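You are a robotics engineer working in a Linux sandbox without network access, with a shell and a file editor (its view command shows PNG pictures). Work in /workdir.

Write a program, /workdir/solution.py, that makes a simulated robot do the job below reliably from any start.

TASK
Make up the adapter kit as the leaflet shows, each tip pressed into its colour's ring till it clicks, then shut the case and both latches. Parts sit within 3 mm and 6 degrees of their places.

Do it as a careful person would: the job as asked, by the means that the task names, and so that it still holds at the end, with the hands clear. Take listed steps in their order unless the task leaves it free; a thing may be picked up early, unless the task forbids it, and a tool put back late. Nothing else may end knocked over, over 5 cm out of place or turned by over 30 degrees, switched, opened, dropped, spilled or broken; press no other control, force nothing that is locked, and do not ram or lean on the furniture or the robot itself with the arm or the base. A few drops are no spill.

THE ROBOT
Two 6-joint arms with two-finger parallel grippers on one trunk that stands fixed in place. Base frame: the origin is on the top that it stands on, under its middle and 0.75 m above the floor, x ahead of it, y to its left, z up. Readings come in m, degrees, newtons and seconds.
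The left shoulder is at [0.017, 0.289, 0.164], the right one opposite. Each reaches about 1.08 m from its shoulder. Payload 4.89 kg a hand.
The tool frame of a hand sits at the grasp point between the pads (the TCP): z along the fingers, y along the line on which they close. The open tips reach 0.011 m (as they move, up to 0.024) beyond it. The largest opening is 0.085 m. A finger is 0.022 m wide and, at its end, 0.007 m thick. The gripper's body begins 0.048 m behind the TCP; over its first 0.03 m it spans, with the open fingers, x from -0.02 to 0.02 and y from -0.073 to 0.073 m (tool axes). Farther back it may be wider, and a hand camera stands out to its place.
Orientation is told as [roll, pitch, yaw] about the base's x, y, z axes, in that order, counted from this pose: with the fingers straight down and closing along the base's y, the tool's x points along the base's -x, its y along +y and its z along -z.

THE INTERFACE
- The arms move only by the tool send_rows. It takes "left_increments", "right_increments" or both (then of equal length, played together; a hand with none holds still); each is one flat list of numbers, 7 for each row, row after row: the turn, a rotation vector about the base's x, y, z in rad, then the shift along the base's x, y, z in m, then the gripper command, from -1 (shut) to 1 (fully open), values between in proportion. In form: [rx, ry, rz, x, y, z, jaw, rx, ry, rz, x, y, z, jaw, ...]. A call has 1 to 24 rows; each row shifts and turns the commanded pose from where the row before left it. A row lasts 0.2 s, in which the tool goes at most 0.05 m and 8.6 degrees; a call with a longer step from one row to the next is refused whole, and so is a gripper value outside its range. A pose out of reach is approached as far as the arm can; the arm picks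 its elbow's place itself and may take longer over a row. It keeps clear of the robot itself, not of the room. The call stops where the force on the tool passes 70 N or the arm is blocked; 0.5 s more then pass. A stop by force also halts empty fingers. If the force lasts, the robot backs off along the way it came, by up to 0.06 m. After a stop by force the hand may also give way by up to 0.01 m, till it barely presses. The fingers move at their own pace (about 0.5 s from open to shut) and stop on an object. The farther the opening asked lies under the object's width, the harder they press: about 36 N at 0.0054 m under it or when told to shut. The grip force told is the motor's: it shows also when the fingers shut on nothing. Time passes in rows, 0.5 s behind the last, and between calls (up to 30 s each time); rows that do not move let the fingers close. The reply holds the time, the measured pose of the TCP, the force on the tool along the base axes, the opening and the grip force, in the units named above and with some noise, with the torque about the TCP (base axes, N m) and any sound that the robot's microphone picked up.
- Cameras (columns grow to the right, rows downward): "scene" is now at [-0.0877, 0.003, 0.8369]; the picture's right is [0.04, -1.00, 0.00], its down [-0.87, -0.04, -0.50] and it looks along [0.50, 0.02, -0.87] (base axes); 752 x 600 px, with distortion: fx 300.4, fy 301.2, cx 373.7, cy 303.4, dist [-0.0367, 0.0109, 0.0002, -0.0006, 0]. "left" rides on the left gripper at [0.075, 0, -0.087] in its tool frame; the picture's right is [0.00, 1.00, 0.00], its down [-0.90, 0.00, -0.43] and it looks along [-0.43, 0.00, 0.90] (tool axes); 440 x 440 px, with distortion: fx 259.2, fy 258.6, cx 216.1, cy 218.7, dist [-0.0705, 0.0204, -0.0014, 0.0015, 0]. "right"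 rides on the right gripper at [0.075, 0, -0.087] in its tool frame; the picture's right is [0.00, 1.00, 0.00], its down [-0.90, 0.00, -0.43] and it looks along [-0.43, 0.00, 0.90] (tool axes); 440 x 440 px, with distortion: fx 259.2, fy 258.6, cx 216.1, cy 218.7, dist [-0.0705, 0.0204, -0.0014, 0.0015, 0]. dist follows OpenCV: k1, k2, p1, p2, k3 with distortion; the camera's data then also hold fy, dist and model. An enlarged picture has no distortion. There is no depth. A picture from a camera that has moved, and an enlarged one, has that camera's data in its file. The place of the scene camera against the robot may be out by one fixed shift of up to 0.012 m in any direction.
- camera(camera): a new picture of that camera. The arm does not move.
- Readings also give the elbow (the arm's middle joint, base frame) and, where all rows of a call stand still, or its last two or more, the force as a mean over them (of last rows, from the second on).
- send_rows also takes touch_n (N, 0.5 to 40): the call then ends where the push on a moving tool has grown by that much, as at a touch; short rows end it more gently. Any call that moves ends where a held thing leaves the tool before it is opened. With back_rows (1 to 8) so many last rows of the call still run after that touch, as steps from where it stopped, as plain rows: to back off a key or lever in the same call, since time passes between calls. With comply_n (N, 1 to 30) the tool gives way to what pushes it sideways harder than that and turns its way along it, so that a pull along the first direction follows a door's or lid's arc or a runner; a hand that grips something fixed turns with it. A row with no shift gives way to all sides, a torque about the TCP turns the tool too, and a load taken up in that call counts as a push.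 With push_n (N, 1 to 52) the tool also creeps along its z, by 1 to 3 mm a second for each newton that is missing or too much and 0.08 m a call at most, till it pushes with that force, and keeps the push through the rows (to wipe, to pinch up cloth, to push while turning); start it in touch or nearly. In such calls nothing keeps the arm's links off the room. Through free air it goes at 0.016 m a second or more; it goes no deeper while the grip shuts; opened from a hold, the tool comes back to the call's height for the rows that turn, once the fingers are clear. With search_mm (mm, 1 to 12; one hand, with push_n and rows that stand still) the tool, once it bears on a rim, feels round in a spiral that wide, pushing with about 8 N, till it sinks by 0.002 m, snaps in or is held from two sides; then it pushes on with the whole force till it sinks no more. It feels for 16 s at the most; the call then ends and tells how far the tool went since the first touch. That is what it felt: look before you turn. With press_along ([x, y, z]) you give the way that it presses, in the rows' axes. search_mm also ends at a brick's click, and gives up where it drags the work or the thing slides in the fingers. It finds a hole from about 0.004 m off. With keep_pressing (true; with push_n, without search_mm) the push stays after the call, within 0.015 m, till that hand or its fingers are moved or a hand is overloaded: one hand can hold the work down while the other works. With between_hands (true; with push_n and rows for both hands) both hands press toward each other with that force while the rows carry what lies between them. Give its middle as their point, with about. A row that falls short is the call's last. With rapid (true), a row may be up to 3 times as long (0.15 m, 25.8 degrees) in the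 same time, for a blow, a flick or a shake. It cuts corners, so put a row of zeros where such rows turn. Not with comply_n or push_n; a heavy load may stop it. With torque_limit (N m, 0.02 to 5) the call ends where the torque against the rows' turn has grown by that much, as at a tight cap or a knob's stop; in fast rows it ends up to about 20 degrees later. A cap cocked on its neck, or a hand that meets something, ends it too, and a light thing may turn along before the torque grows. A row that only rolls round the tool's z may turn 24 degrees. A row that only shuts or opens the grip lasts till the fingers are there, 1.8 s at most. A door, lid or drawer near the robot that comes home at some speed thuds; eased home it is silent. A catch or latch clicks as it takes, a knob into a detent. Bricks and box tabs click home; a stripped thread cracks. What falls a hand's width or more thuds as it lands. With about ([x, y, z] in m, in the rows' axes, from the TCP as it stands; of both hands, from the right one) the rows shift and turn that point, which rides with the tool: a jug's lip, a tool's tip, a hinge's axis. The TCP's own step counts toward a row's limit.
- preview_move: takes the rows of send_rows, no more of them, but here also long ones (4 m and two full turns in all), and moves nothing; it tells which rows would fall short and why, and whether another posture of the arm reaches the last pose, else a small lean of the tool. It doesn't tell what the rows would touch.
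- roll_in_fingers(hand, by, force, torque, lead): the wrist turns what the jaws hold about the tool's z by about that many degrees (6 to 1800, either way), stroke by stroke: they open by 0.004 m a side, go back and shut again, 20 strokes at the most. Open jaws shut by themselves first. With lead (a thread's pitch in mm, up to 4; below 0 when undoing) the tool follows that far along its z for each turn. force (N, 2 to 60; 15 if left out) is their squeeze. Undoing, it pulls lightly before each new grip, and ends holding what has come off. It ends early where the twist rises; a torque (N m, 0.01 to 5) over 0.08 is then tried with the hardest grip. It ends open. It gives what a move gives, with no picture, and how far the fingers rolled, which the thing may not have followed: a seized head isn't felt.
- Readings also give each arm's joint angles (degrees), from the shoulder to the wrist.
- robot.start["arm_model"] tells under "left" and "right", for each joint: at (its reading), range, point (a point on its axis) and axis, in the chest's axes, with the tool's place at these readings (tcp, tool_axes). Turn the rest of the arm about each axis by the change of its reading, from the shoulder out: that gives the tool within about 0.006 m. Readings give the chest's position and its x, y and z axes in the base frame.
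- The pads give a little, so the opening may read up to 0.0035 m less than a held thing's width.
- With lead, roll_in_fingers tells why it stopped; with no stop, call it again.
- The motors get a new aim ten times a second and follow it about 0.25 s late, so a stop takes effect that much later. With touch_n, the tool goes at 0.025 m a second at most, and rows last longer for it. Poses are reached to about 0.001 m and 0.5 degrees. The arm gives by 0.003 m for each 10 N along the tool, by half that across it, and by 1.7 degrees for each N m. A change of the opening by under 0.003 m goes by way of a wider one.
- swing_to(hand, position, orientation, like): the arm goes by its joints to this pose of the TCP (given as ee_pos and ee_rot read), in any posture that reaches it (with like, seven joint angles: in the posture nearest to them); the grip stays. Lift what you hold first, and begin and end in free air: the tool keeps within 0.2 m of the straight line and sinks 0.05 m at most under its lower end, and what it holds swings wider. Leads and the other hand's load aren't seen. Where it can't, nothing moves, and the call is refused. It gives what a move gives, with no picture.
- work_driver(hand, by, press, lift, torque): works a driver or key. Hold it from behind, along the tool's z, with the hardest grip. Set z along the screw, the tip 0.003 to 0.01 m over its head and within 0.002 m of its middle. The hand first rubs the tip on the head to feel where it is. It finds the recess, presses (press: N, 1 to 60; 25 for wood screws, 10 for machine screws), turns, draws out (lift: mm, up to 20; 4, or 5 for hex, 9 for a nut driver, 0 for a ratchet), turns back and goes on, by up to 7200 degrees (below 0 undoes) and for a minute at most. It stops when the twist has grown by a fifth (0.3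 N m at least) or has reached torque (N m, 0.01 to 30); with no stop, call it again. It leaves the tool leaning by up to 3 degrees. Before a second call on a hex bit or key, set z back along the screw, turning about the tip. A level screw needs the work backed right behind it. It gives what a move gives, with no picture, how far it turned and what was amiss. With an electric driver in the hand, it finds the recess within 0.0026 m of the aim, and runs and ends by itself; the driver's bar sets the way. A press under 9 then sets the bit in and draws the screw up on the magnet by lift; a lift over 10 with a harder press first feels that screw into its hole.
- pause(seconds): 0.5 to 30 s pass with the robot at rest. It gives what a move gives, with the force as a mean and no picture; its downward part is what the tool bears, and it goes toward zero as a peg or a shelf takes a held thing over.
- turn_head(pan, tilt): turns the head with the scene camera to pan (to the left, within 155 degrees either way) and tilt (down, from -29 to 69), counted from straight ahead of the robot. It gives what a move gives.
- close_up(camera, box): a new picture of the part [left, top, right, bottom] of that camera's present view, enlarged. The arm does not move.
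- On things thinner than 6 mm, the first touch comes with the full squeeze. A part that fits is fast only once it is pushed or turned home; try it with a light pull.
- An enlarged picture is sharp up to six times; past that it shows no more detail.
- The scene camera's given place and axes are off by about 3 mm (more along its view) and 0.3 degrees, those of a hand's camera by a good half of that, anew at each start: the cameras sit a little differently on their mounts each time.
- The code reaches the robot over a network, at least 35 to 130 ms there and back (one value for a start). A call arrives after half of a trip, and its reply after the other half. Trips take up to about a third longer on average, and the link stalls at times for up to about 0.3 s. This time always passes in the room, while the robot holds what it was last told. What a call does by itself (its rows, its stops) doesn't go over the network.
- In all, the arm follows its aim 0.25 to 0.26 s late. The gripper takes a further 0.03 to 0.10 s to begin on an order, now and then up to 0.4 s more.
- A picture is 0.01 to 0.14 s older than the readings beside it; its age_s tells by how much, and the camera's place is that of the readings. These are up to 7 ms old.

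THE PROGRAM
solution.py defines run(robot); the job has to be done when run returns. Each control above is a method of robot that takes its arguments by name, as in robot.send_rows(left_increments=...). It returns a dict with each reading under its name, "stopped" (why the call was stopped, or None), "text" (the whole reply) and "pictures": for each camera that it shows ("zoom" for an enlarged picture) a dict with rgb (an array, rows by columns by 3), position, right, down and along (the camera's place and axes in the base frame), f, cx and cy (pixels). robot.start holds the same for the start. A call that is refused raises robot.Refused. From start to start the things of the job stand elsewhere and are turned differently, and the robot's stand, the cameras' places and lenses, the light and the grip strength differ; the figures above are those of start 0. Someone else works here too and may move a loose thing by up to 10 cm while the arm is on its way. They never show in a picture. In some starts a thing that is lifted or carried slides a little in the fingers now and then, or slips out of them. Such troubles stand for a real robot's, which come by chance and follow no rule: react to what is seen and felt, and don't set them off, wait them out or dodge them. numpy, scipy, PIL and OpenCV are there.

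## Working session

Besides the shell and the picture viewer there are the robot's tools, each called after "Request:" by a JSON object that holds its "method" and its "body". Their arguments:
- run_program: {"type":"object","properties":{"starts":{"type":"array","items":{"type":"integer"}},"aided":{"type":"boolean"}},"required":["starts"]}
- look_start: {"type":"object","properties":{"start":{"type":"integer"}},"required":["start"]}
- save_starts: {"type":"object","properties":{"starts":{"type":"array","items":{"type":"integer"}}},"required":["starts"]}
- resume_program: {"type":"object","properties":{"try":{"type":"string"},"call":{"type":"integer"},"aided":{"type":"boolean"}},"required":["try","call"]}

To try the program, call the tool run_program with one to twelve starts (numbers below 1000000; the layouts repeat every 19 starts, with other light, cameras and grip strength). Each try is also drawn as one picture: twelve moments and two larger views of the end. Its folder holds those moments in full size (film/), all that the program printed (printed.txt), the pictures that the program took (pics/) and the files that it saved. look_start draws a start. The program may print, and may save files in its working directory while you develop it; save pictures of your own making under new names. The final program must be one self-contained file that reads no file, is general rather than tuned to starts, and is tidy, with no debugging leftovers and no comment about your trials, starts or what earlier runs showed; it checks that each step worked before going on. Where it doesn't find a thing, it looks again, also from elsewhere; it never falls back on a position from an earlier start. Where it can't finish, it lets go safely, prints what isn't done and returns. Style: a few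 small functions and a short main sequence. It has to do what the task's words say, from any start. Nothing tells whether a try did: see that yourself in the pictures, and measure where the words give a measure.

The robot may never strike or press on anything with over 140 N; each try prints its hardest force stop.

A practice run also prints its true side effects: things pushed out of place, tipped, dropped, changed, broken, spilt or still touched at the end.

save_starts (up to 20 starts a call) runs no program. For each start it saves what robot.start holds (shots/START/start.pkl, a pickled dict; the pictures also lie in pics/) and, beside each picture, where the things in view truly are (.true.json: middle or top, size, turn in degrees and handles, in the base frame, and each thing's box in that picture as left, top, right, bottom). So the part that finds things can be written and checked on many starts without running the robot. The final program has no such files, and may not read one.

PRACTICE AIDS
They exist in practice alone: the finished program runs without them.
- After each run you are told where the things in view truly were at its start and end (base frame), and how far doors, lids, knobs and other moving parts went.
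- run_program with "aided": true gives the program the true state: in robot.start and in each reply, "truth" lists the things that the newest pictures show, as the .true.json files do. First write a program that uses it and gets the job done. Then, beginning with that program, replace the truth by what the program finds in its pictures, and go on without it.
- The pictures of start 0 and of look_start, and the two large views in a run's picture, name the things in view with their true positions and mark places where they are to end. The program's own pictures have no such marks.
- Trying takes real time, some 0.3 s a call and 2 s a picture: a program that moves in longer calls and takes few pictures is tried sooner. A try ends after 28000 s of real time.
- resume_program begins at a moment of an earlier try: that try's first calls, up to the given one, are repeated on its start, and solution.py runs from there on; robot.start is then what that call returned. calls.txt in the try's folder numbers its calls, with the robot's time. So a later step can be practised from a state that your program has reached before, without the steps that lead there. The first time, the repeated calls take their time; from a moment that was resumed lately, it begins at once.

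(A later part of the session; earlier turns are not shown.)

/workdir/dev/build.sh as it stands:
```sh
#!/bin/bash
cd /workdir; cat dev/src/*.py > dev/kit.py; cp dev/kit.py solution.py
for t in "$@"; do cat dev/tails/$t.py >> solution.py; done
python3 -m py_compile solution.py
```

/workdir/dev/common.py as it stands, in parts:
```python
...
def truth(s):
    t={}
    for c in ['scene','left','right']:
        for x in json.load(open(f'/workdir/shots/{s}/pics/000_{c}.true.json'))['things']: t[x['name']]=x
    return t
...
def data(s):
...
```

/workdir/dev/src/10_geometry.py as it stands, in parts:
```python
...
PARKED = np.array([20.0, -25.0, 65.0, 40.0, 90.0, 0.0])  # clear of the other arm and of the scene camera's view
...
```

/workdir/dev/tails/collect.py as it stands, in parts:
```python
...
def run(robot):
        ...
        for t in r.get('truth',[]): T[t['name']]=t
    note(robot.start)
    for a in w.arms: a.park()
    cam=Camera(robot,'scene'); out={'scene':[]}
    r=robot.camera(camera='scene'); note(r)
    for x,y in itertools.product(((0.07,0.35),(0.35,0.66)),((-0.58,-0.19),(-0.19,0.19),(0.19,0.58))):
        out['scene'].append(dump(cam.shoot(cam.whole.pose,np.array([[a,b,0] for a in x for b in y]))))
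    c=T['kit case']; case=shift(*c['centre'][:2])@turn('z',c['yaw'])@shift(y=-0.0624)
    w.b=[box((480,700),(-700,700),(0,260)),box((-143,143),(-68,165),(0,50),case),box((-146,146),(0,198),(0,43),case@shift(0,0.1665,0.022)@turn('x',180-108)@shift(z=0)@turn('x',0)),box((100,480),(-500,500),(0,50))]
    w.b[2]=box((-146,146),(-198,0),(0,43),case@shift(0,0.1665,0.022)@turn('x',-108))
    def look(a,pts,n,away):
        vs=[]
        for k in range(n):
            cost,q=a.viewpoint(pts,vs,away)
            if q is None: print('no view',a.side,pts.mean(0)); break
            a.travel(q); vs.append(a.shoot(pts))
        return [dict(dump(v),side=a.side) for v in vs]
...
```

View /workdir/out/o.png

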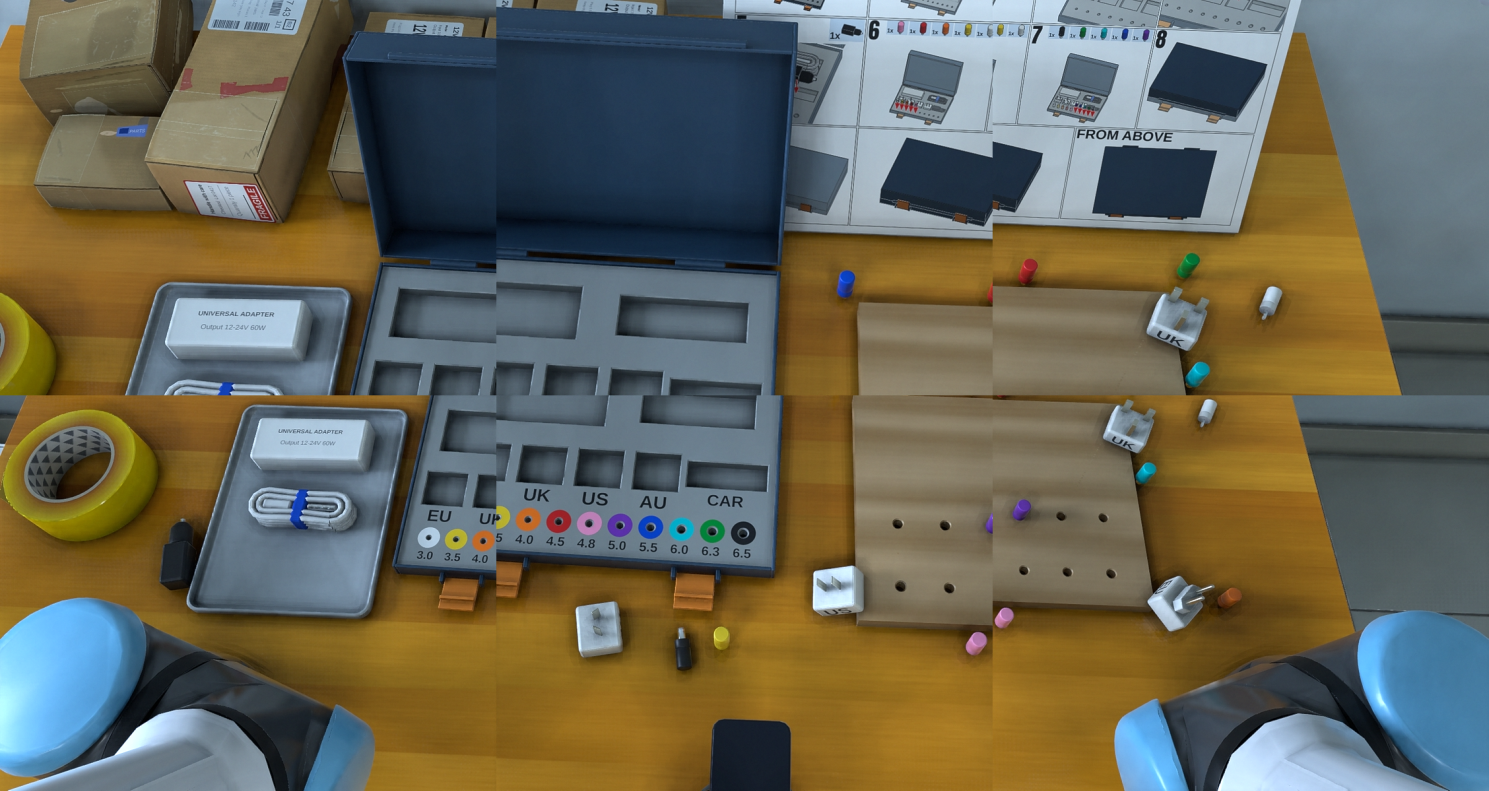

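View /workdir/out/o2.png

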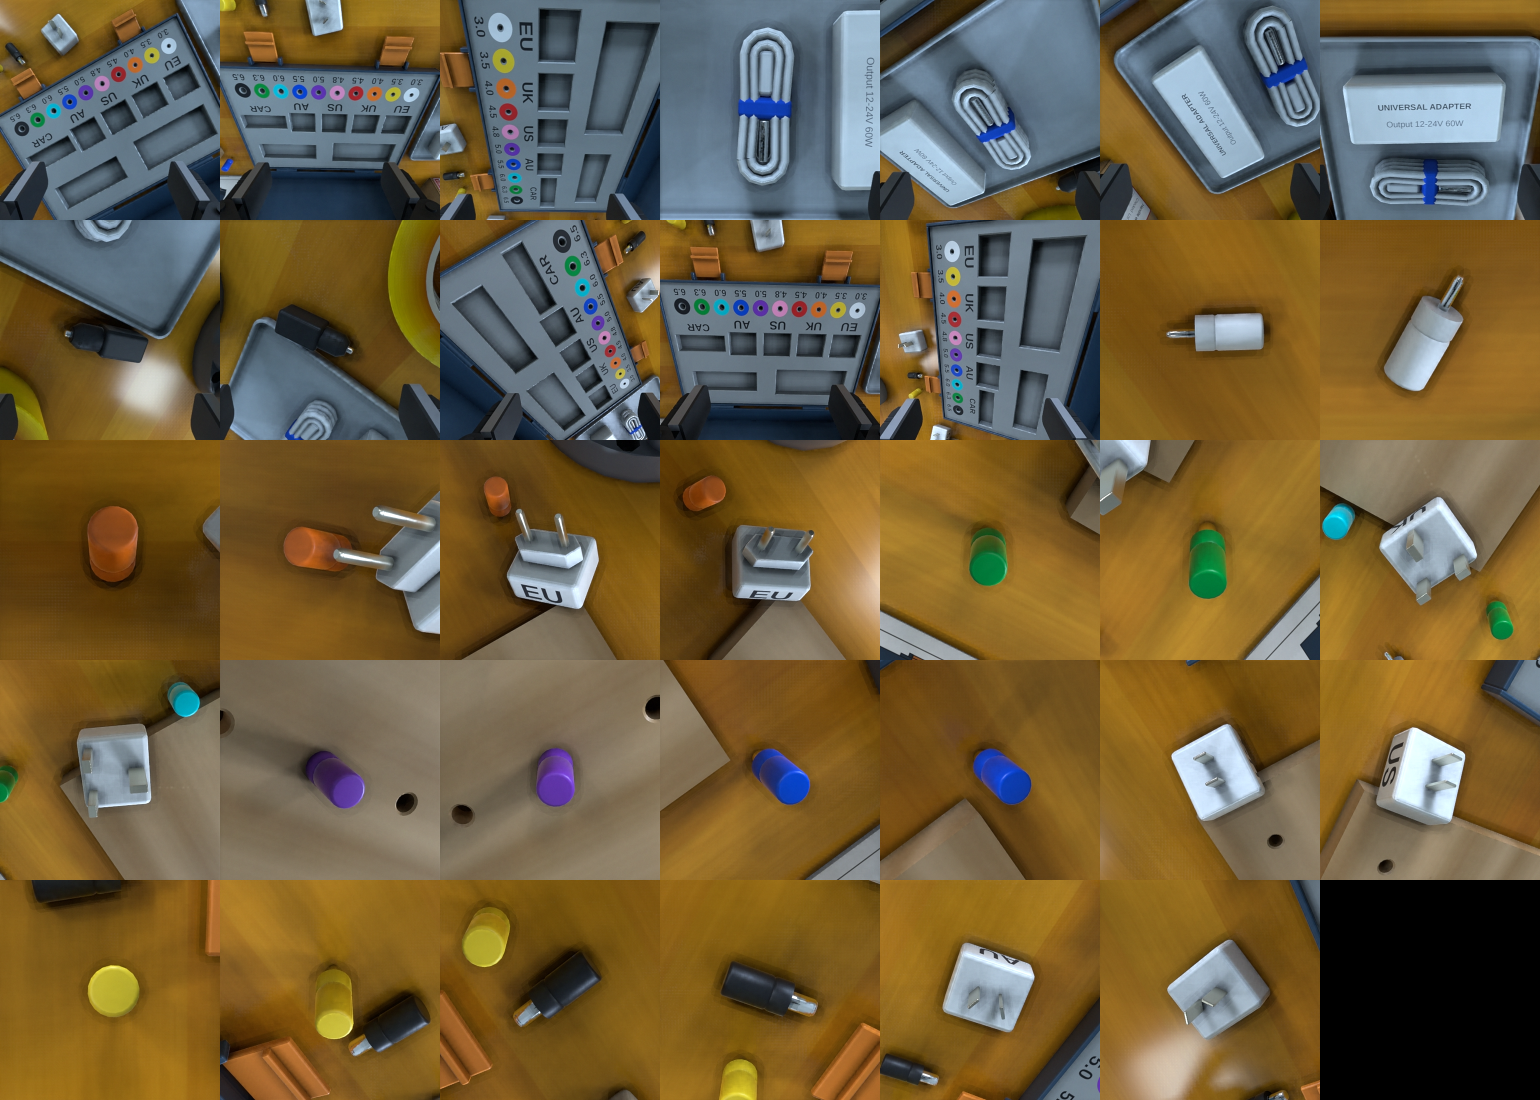

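Request:
{"method": "run_program", "body": {"starts": [1,2,3,4,5,6,7,8,9], "aided": true}}

```text
start 1: the program ran to its end; ended at 102 s after 73 calls; force stops 0; side effects: none; picture: runs/016_start1/film.png
truly, at the start (base frame, m): kit case middle [0.307, 0.122, 0.011], turned -87.0 degrees; white power brick middle [0.349, 0.355, 0.019], turned -102.0 degrees; tied white lead middle [0.277, 0.371, 0.016], turned -92.0 degrees; slant pin mains head middle [0.405, -0.146, 0.025], turned 90.0 degrees; round pin mains head middle [0.314, -0.099, 0.041], turned -30.0 degrees; flat pin mains head middle [0.341, -0.364, 0.018], turned 118.0 degrees; three pin mains head middle [0.31, -0.246, 0.037], turned 113.0 degrees; white barrel tip middle [0.171, -0.074, 0.006], turned -68.0 degrees; yellow barrel tip middle [0.281, -0.331, 0.017], turned -90.0 degrees; orange barrel tip middle [0.409, -0.199, 0.017], turned -98.0 degrees; red barrel tip middle [0.401, -0.242, 0.017], turned -56.0 degrees; pink barrel tip middle [0.407, -0.353, 0.017], turned 134.0 degrees; purple barrel tip middle [0.156, -0.236, 0.006], turned -88.0 degrees; blue barrel tip middle [0.153, 0.128, 0.017], turned -7.0 degrees; teal barrel tip middle [0.399, -0.103, 0.017], turned 11.0 degrees; green barrel tip middle [0.159, -0.12, 0.017], turned 126.0 degrees
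truly, at the end (base frame, m): kit case middle [0.307, 0.122, 0.011], turned -87.0 degrees; white power brick middle [0.349, 0.355, 0.019], turned -102.0 degrees; tied white lead middle [0.277, 0.371, 0.016], turned -92.0 degrees; black car plug middle [0.193, 0.477, 0.012], turned -175.0 degrees; slant pin mains head middle [0.405, -0.146, 0.025], turned 90.0 degrees; round pin mains head middle [0.314, -0.099, 0.041], turned -30.0 degrees; three pin mains head middle [0.31, -0.246, 0.037], turned 113.0 degrees; white barrel tip middle [0.171, -0.074, 0.006], turned -68.0 degrees; orange barrel tip middle [0.409, -0.199, 0.017], turned -98.0 degrees; red barrel tip middle [0.401, -0.242, 0.017], turned -56.0 degrees; purple barrel tip middle [0.156, -0.236, 0.006], turned -88.0 degrees; blue barrel tip middle [0.153, 0.128, 0.017], turned -7.0 degrees; teal barrel tip middle [0.399, -0.103, 0.017], turned 11.0 degrees; green barrel tip middle [0.159, -0.12, 0.017], turned 126.0 degrees; left orange latch middle [0.189, 0.197, 0.014], turned to 80.0 degrees (shut 0.0, open 80.0); right orange latch middle [0.197, 0.037, 0.014], turned to 80.0 degrees (shut 0.0, open 80.0)
truly, parts that move: left orange latch turns from 0 (shut) to 80 (open) degrees: 80 at the start, 80 to 80 on the way, 80 at the end; right orange latch turns from 0 (shut) to 80 (open) degrees: 80 at the start, 80 to 80 on the way, 80 at the end
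left 42.132779121398926
right 98.69968557357788

start 2: the program ran to its end; ended at 92 s after 70 calls; force stops 0; side effects: none; picture: runs/016_start2/film.png
truly, at the start (base frame, m): kit case middle [0.341, 0.066, 0.011], turned -94.0 degrees; white power brick middle [0.398, 0.32, 0.019], turned -88.0 degrees; tied white lead middle [0.327, 0.347, 0.016], turned -104.0 degrees; black car plug middle [0.258, 0.345, 0.016], turned -124.0 degrees; slant pin mains head middle [0.453, -0.178, 0.027], turned -67.0 degrees; round pin mains head middle [0.306, -0.138, 0.041], turned 25.0 degrees; flat pin mains head middle [0.239, -0.206, 0.034], turned 116.0 degrees; three pin mains head middle [0.205, -0.379, 0.021], turned 87.0 degrees; white barrel tip middle [0.425, -0.442, 0.006], turned 126.0 degrees; yellow barrel tip middle [0.304, -0.413, 0.017], turned -174.0 degrees; red barrel tip middle [0.456, -0.308, 0.017], turned 112.0 degrees; pink barrel tip middle [0.21, -0.334, 0.017], turned -137.0 degrees; purple barrel tip middle [0.444, -0.27, 0.017], turned -15.0 degrees; blue barrel tip middle [0.26, -0.453, 0.017], turned -107.0 degrees; teal barrel tip middle [0.45, -0.227, 0.017], turned -2.0 degrees; green barrel tip middle [0.357, -0.118, 0.017], turned -31.0 degrees
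truly, at the end (base frame, m): kit case middle [0.341, 0.066, 0.011], turned -94.0 degrees; white power brick middle [0.398, 0.32, 0.019], turned -88.0 degrees; tied white lead middle [0.327, 0.347, 0.016], turned -104.0 degrees; black car plug middle [0.258, 0.345, 0.016], turned -124.0 degrees; slant pin mains head middle [0.453, -0.178, 0.027], turned -67.0 degrees; round pin mains head middle [0.306, -0.138, 0.041], turned 25.0 degrees; flat pin mains head middle [0.239, -0.206, 0.034], turned 116.0 degrees; three pin mains head middle [0.205, -0.379, 0.021], turned 87.0 degrees; white barrel tip middle [0.425, -0.442, 0.006], turned 126.0 degrees; yellow barrel tip middle [0.304, -0.413, 0.017], turned -174.0 degrees; orange barrel tip middle [0.295, -0.381, 0.017], turned 3.0 degrees; red barrel tip middle [0.456, -0.308, 0.017], turned 112.0 degrees; pink barrel tip middle [0.21, -0.334, 0.017], turned -137.0 degrees; purple barrel tip middle [0.444, -0.27, 0.017], turned -15.0 degrees; blue barrel tip middle [0.26, -0.453, 0.017], turned -107.0 degrees; teal barrel tip middle [0.45, -0.227, 0.017], turned -2.0 degrees
left 34.102691411972046
no view right [ 0.453 -0.178  0.027]
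right 77.01904296875

start 3: the program ran to its end; ended at 111 s after 74 calls; force stops 0; side effects: none; picture: runs/016_start3/film.png
truly, at the start (base frame, m): kit case middle [0.367, 0.067, 0.011], turned 85.0 degrees; white power brick middle [0.416, 0.36, 0.019], turned -96.0 degrees; tied white lead middle [0.347, 0.364, 0.016], turned -99.0 degrees; black car plug middle [0.257, 0.339, 0.016], turned 87.0 degrees; slant pin mains head middle [0.416, -0.242, 0.035], turned 2.0 degrees; round pin mains head middle [0.428, -0.415, 0.025], turned -65.0 degrees; flat pin mains head middle [0.199, -0.228, 0.026], turned 34.0 degrees; three pin mains head middle [0.403, -0.138, 0.037], turned 164.0 degrees; white barrel tip middle [0.205, -0.284, 0.006], turned -82.0 degrees; yellow barrel tip middle [0.46, -0.278, 0.017], turned -162.0 degrees; red barrel tip middle [0.214, -0.115, 0.017], turned 126.0 degrees; pink barrel tip middle [0.315, -0.416, 0.017], turned 122.0 degrees; purple barrel tip middle [0.309, -0.29, 0.023], turned 40.0 degrees; blue barrel tip middle [0.321, -0.467, 0.017], turned -56.0 degrees; green barrel tip middle [0.383, -0.385, 0.017], turned -56.0 degrees; black barrel tip middle [0.339, -0.377, 0.017], turned 69.0 degrees
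truly, at the end (base frame, m): kit case middle [0.367, 0.067, 0.011], turned 85.0 degrees; white power brick middle [0.416, 0.36, 0.019], turned -96.0 degrees; tied white lead middle [0.347, 0.364, 0.016], turned -99.0 degrees; black car plug middle [0.257, 0.339, 0.016], turned 87.0 degrees; slant pin mains head middle [0.416, -0.242, 0.035], turned 2.0 degrees; round pin mains head middle [0.428, -0.415, 0.025], turned -65.0 degrees; flat pin mains head middle [0.199, -0.228, 0.026], turned 34.0 degrees; three pin mains head middle [0.403, -0.138, 0.037], turned 164.0 degrees; white barrel tip middle [0.205, -0.284, 0.006], turned -82.0 degrees; yellow barrel tip middle [0.46, -0.278, 0.017], turned -162.0 degrees; orange barrel tip middle [0.213, -0.343, 0.017], turned 122.0 degrees; red barrel tip middle [0.214, -0.115, 0.017], turned 126.0 degrees; pink barrel tip middle [0.315, -0.416, 0.017], turned 122.0 degrees; purple barrel tip middle [0.309, -0.29, 0.023], turned 40.0 degrees; blue barrel tip middle [0.321, -0.467, 0.017], turned -56.0 degrees; teal barrel tip middle [0.229, -0.419, 0.017], turned 24.0 degrees
left 41.72413873672485
no view right [ 0.46  -0.278  0.017]
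right 105.34797883033752

start 4: the program ran to its end; ended at 85 s after 66 calls; force stops 0; side effects: none; picture: runs/016_start4/film.png
truly, at the start (base frame, m): kit case middle [0.355, 0.05, 0.011], turned -90.0 degrees; white power brick middle [0.396, 0.325, 0.019], turned -89.0 degrees; tied white lead middle [0.479, 0.278, 0.012], turned -89.0 degrees; black car plug middle [0.199, 0.407, 0.012], turned 109.0 degrees; slant pin mains head middle [0.324, -0.311, 0.035], turned 83.0 degrees; round pin mains head middle [0.38, -0.108, 0.029], turned 96.0 degrees; flat pin mains head middle [0.202, -0.181, 0.025], turned -178.0 degrees; three pin mains head middle [0.401, -0.393, 0.028], turned 139.0 degrees; white barrel tip middle [0.211, -0.101, 0.006], turned -71.0 degrees; orange barrel tip middle [0.46, -0.192, 0.017], turned 65.0 degrees; red barrel tip middle [0.455, -0.155, 0.017], turned 178.0 degrees; pink barrel tip middle [0.459, -0.356, 0.017], turned 24.0 degrees; purple barrel tip middle [0.308, -0.116, 0.006], turned 0.0 degrees; blue barrel tip middle [0.256, -0.406, 0.017], turned -140.0 degrees; teal barrel tip middle [0.295, -0.44, 0.017], turned -39.0 degrees; green barrel tip middle [0.207, 0.121, 0.017], turned 89.0 degrees
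truly, at the end (base frame, m): kit case middle [0.355, 0.05, 0.011], turned -90.0 degrees; white power brick middle [0.396, 0.325, 0.019], turned -89.0 degrees; tied white lead middle [0.479, 0.278, 0.012], turned -89.0 degrees; black car plug middle [0.199, 0.407, 0.012], turned 109.0 degrees; slant pin mains head middle [0.324, -0.311, 0.035], turned 83.0 degrees; round pin mains head middle [0.38, -0.108, 0.029], turned 96.0 degrees; flat pin mains head middle [0.202, -0.181, 0.025], turned -178.0 degrees; three pin mains head middle [0.401, -0.393, 0.028], turned 139.0 degrees; white barrel tip middle [0.211, -0.101, 0.006], turned -71.0 degrees; yellow barrel tip middle [0.203, -0.301, 0.006], turned 92.0 degrees; orange barrel tip middle [0.46, -0.192, 0.017], turned 65.0 degrees; red barrel tip middle [0.455, -0.155, 0.017], turned 178.0 degrees; pink barrel tip middle [0.459, -0.356, 0.017], turned 24.0 degrees; purple barrel tip middle [0.308, -0.116, 0.006], turned 0.0 degrees; blue barrel tip middle [0.256, -0.406, 0.017], turned -140.0 degrees; teal barrel tip middle [0.295, -0.44, 0.017], turned -39.0 degrees
no view left [0.479 0.278 0.012]
left 35.1134672164917
no view right [ 0.46  -0.192  0.017]
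right 79.41571521759033

start 5: the program ran to its end; ended at 102 s after 77 calls; force stops 0; side effects: none; picture: runs/016_start5/film.png
truly, at the start (base frame, m): kit case middle [0.354, 0.07, 0.011], turned -87.0 degrees; white power brick middle [0.35, 0.314, 0.019], turned 63.0 degrees; tied white lead middle [0.206, 0.434, 0.012], turned -85.0 degrees; black car plug middle [0.271, 0.347, 0.016], turned -92.0 degrees; slant pin mains head middle [0.311, -0.175, 0.035], turned -27.0 degrees; flat pin mains head middle [0.368, -0.338, 0.034], turned 52.0 degrees; white barrel tip middle [0.254, -0.123, 0.006], turned -73.0 degrees; yellow barrel tip middle [0.454, -0.179, 0.017], turned -166.0 degrees; orange barrel tip middle [0.215, -0.189, 0.017], turned -173.0 degrees; red barrel tip middle [0.202, -0.148, 0.017], turned -151.0 degrees; pink barrel tip middle [0.449, -0.337, 0.017], turned -7.0 degrees; purple barrel tip middle [0.345, -0.418, 0.017], turned 28.0 degrees; blue barrel tip middle [0.225, -0.116, 0.017], turned -157.0 degrees; green barrel tip middle [0.446, -0.47, 0.017], turned -42.0 degrees; black barrel tip middle [0.353, -0.122, 0.017], turned 153.0 degrees; kit case lid middle [0.52, 0.078, 0.109], turned to 108.0 degrees (shut 0.0, open 108.0)
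truly, at the end (base frame, m): kit case middle [0.354, 0.07, 0.011], turned -87.0 degrees; white power brick middle [0.35, 0.314, 0.019], turned 63.0 degrees; tied white lead middle [0.206, 0.434, 0.012], turned -85.0 degrees; black car plug middle [0.271, 0.347, 0.016], turned -92.0 degrees; slant pin mains head middle [0.311, -0.175, 0.035], turned -27.0 degrees; round pin mains head middle [0.197, -0.315, 0.032], turned -123.0 degrees; three pin mains head middle [0.232, -0.419, 0.021], turned -148.0 degrees; white barrel tip middle [0.254, -0.123, 0.006], turned -73.0 degrees; yellow barrel tip middle [0.454, -0.179, 0.017], turned -166.0 degrees; orange barrel tip middle [0.215, -0.189, 0.017], turned -173.0 degrees; red barrel tip middle [0.202, -0.148, 0.017], turned -151.0 degrees; purple barrel tip middle [0.345, -0.418, 0.017], turned 28.0 degrees; blue barrel tip middle [0.225, -0.116, 0.017], turned -157.0 degrees; teal barrel tip middle [0.297, -0.412, 0.017], turned 45.0 degrees; black barrel tip middle [0.353, -0.122, 0.017], turned 153.0 degrees; right orange latch middle [0.244, -0.015, 0.014], turned to 80.0 degrees (shut 0.0, open 80.0)
truly, parts that move: kit case lid turns from 0 (shut) to 108 (open) degrees: 108 at the start, 108 to 108 on the way, 108 at the end; right orange latch turns from 0 (shut) to 80 (open) degrees: 80 at the start, 80 to 80 on the way, 80 at the end
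left 43.207767963409424
right 88.85768127441406

start 6: the program ran to its end; ended at 88 s after 65 calls; force stops 0; side effects: none; picture: runs/016_start6/film.png
truly, at the start (base frame, m): kit case middle [0.355, 0.05, 0.011], turned -90.0 degrees; white power brick middle [0.382, 0.343, 0.019], turned -91.0 degrees; tied white lead middle [0.313, 0.342, 0.016], turned -94.0 degrees; black car plug middle [0.481, 0.277, 0.012], turned 100.0 degrees; slant pin mains head middle [0.241, -0.14, 0.035], turned 72.0 degrees; round pin mains head middle [0.464, -0.321, 0.031], turned -30.0 degrees; three pin mains head middle [0.294, -0.268, 0.037], turned -20.0 degrees; white barrel tip middle [0.195, -0.257, 0.006], turned 89.0 degrees; yellow barrel tip middle [0.214, -0.197, 0.017], turned 130.0 degrees; red barrel tip middle [0.222, 0.011, 0.017], turned 130.0 degrees; pink barrel tip middle [0.43, -0.456, 0.017], turned -21.0 degrees; purple barrel tip middle [0.368, -0.115, 0.006], turned 179.0 degrees; blue barrel tip middle [0.318, -0.122, 0.017], turned 45.0 degrees; teal barrel tip middle [0.294, -0.411, 0.017], turned 31.0 degrees; green barrel tip middle [0.208, 0.06, 0.017], turned -48.0 degrees; black barrel tip middle [0.211, -0.045, 0.017], turned 89.0 degrees
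truly, at the end (base frame, m): kit case middle [0.355, 0.05, 0.011], turned -90.0 degrees; white power brick middle [0.382, 0.343, 0.019], turned -91.0 degrees; tied white lead middle [0.313, 0.342, 0.016], turned -94.0 degrees; black car plug middle [0.481, 0.277, 0.012], turned 100.0 degrees; slant pin mains head middle [0.241, -0.14, 0.035], turned 72.0 degrees; round pin mains head middle [0.464, -0.321, 0.031], turned -30.0 degrees; flat pin mains head middle [0.201, -0.339, 0.024], turned -88.0 degrees; three pin mains head middle [0.294, -0.268, 0.037], turned -20.0 degrees; white barrel tip middle [0.195, -0.257, 0.006], turned 89.0 degrees; yellow barrel tip middle [0.214, -0.197, 0.017], turned 130.0 degrees; orange barrel tip middle [0.218, -0.415, 0.017], turned -115.0 degrees; red barrel tip middle [0.222, 0.011, 0.017], turned 130.0 degrees; purple barrel tip middle [0.368, -0.115, 0.006], turned 179.0 degrees; blue barrel tip middle [0.318, -0.122, 0.017], turned 45.0 degrees; teal barrel tip middle [0.294, -0.411, 0.017], turned 31.0 degrees; green barrel tip middle [0.208, 0.06, 0.017], turned -48.0 degrees
no view left [0.481 0.277 0.012]
left 32.34634828567505
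no view right [ 0.464 -0.321  0.031]
right 85.48003888130188

start 7: the program ran to its end; ended at 104 s after 69 calls; force stops 0; side effects: none; picture: runs/016_start7/film.png
truly, at the start (base frame, m): kit case middle [0.355, 0.05, 0.011], turned -90.0 degrees; white power brick middle [0.383, 0.342, 0.019], turned -84.0 degrees; tied white lead middle [0.315, 0.332, 0.016], turned -87.0 degrees; black car plug middle [0.463, 0.384, 0.012], turned -93.0 degrees; slant pin mains head middle [0.471, -0.345, 0.017], turned -97.0 degrees; round pin mains head middle [0.429, -0.28, 0.041], turned 138.0 degrees; flat pin mains head middle [0.205, -0.38, 0.018], turned 49.0 degrees; three pin mains head middle [0.358, -0.313, 0.037], turned 13.0 degrees; white barrel tip middle [0.216, -0.059, 0.006], turned 96.0 degrees; yellow barrel tip middle [0.273, -0.417, 0.017], turned -9.0 degrees; orange barrel tip middle [0.424, -0.399, 0.017], turned -71.0 degrees; red barrel tip middle [0.352, -0.372, 0.017], turned 38.0 degrees; pink barrel tip middle [0.454, -0.149, 0.006], turned 88.0 degrees; purple barrel tip middle [0.392, -0.383, 0.017], turned -141.0 degrees; blue barrel tip middle [0.454, -0.197, 0.017], turned 163.0 degrees; teal barrel tip middle [0.196, -0.272, 0.006], turned 90.0 degrees
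truly, at the end (base frame, m): kit case middle [0.355, 0.05, 0.011], turned -90.0 degrees; white power brick middle [0.383, 0.342, 0.019], turned -84.0 degrees; tied white lead middle [0.315, 0.332, 0.016], turned -87.0 degrees; black car plug middle [0.463, 0.384, 0.012], turned -93.0 degrees; flat pin mains head middle [0.205, -0.38, 0.018], turned 49.0 degrees; white barrel tip middle [0.216, -0.059, 0.006], turned 96.0 degrees; yellow barrel tip middle [0.273, -0.417, 0.017], turned -9.0 degrees; red barrel tip middle [0.352, -0.372, 0.017], turned 38.0 degrees; pink barrel tip middle [0.454, -0.149, 0.006], turned 88.0 degrees; blue barrel tip middle [0.454, -0.197, 0.017], turned 163.0 degrees; teal barrel tip middle [0.196, -0.272, 0.006], turned 90.0 degrees; green barrel tip middle [0.225, -0.116, 0.017], turned -165.0 degrees; black barrel tip middle [0.345, -0.444, 0.017], turned -31.0 degrees; right orange latch middle [0.241, -0.03, 0.014], turned to 80.0 degrees (shut 0.0, open 80.0); left orange latch middle [0.241, 0.13, 0.014], turned to 80.0 degrees (shut 0.0, open 80.0); tip board middle [0.33, -0.25, 0.008], turned -90.0 degrees
truly, parts that move: right orange latch turns from 0 (shut) to 80 (open) degrees: 80 at the start, 80 to 80 on the way, 80 at the end; left orange latch turns from 0 (shut) to 80 (open) degrees: 80 at the start, 80 to 80 on the way, 80 at the end
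no view left [0.463 0.384 0.012]
left 37.74396061897278
no view right [ 0.471 -0.345  0.017]
right 95.69959902763367

start 8: the program ran to its end; ended at 93 s after 70 calls; force stops 0; side effects: none; picture: runs/016_start8/film.png
truly, at the start (base frame, m): kit case middle [0.355, 0.072, 0.011], turned -87.0 degrees; white power brick middle [0.43, 0.329, 0.019], turned -89.0 degrees; tied white lead middle [0.361, 0.325, 0.016], turned -92.0 degrees; black car plug middle [0.301, 0.334, 0.016], turned -87.0 degrees; slant pin mains head middle [0.393, -0.397, 0.019], turned 90.0 degrees; round pin mains head middle [0.458, -0.314, 0.033], turned -123.0 degrees; flat pin mains head middle [0.228, -0.243, 0.034], turned 103.0 degrees; three pin mains head middle [0.461, -0.244, 0.027], turned 80.0 degrees; white barrel tip middle [0.296, -0.431, 0.006], turned 117.0 degrees; yellow barrel tip middle [0.404, -0.468, 0.017], turned 70.0 degrees; orange barrel tip middle [0.206, -0.193, 0.017], turned 77.0 degrees; red barrel tip middle [0.207, -0.074, 0.017], turned -123.0 degrees; pink barrel tip middle [0.212, -0.346, 0.017], turned 30.0 degrees; purple barrel tip middle [0.294, -0.112, 0.006], turned -174.0 degrees; green barrel tip middle [0.381, -0.119, 0.017], turned -159.0 degrees; black barrel tip middle [0.202, -0.006, 0.017], turned -102.0 degrees
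truly, at the end (base frame, m): kit case middle [0.355, 0.072, 0.011], turned -87.0 degrees; white power brick middle [0.43, 0.329, 0.019], turned -89.0 degrees; tied white lead middle [0.361, 0.325, 0.016], turned -92.0 degrees; black car plug middle [0.301, 0.334, 0.016], turned -87.0 degrees; slant pin mains head middle [0.393, -0.397, 0.019], turned 90.0 degrees; round pin mains head middle [0.458, -0.314, 0.033], turned -123.0 degrees; flat pin mains head middle [0.228, -0.243, 0.034], turned 103.0 degrees; three pin mains head middle [0.461, -0.244, 0.027], turned 80.0 degrees; white barrel tip middle [0.296, -0.431, 0.006], turned 117.0 degrees; yellow barrel tip middle [0.404, -0.468, 0.017], turned 70.0 degrees; orange barrel tip middle [0.206, -0.193, 0.017], turned 77.0 degrees; red barrel tip middle [0.207, -0.074, 0.017], turned -123.0 degrees; pink barrel tip middle [0.212, -0.346, 0.017], turned 30.0 degrees; purple barrel tip middle [0.294, -0.112, 0.006], turned -174.0 degrees; blue barrel tip middle [0.285, -0.392, 0.017], turned -60.0 degrees; teal barrel tip middle [0.208, -0.437, 0.017], turned -128.0 degrees
no view left [0.43  0.329 0.019]
left 37.22028851509094
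no view right [ 0.458 -0.314  0.033]
no view right [ 0.461 -0.244  0.027]
right 84.52297472953796

start 9: the program ran to its end; ended at 108 s after 69 calls; force stops 0; side effects: none; picture: runs/016_start9/film.png
truly, at the start (base frame, m): kit case middle [0.275, 0.067, 0.011], turned 165.0 degrees; white power brick middle [0.425, 0.309, 0.019], turned -88.0 degrees; tied white lead middle [0.356, 0.304, 0.016], turned -91.0 degrees; black car plug middle [0.27, 0.336, 0.016], turned 93.0 degrees; slant pin mains head middle [0.451, -0.211, 0.028], turned -69.0 degrees; round pin mains head middle [0.383, -0.178, 0.041], turned -90.0 degrees; flat pin mains head middle [0.307, -0.409, 0.018], turned 131.0 degrees; three pin mains head middle [0.395, -0.391, 0.021], turned -154.0 degrees; white barrel tip middle [0.454, -0.375, 0.006], turned 179.0 degrees; yellow barrel tip middle [0.43, -0.443, 0.017], turned -159.0 degrees; orange barrel tip middle [0.425, -0.106, 0.017], turned 118.0 degrees; red barrel tip middle [0.465, -0.054, 0.017], turned 119.0 degrees; purple barrel tip middle [0.21, -0.22, 0.017], turned -146.0 degrees; blue barrel tip middle [0.201, -0.19, 0.017], turned -77.0 degrees; teal barrel tip middle [0.205, -0.27, 0.017], turned -123.0 degrees; green barrel tip middle [0.395, -0.11, 0.006], turned 176.0 degrees
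truly, at the end (base frame, m): kit case middle [0.275, 0.067, 0.011], turned 165.0 degrees; white power brick middle [0.425, 0.309, 0.019], turned -88.0 degrees; tied white lead middle [0.356, 0.304, 0.016], turned -91.0 degrees; black car plug middle [0.27, 0.336, 0.016], turned 93.0 degrees; slant pin mains head middle [0.451, -0.211, 0.028], turned -69.0 degrees; round pin mains head middle [0.31, -0.185, 0.041], turned -98.0 degrees; flat pin mains head middle [0.307, -0.409, 0.018], turned 131.0 degrees; three pin mains head middle [0.395, -0.391, 0.021], turned -154.0 degrees; white barrel tip middle [0.454, -0.375, 0.006], turned 179.0 degrees; yellow barrel tip middle [0.43, -0.443, 0.017], turned -159.0 degrees; orange barrel tip middle [0.425, -0.106, 0.017], turned 118.0 degrees; red barrel tip middle [0.465, -0.054, 0.017], turned 119.0 degrees; pink barrel tip middle [0.21, -0.304, 0.017], turned 131.0 degrees; purple barrel tip middle [0.21, -0.22, 0.017], turned -146.0 degrees; blue barrel tip middle [0.201, -0.19, 0.017], turned -77.0 degrees; teal barrel tip middle [0.205, -0.27, 0.017], turned -123.0 degrees
no view left [0.425 0.309 0.019]
left 31.480440139770508
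no view right [ 0.451 -0.211  0.028]
no view right [ 0.395 -0.11   0.006]
no view right [ 0.465 -0.054  0.017]
right 110.58611178398132
```

```bash
cd /workdir/dev; sed -i 's/w.b=\[box((480,700),(-700,700),(0,260))/w.b=[box((545,700),(-700,700),(0,260)),box((500,700),(-700,700),(0,70))/; s/w.b\[2\]=/w.b[3]=/' tails/collect.py; ./build.sh collect
```

```text
(no output)
```

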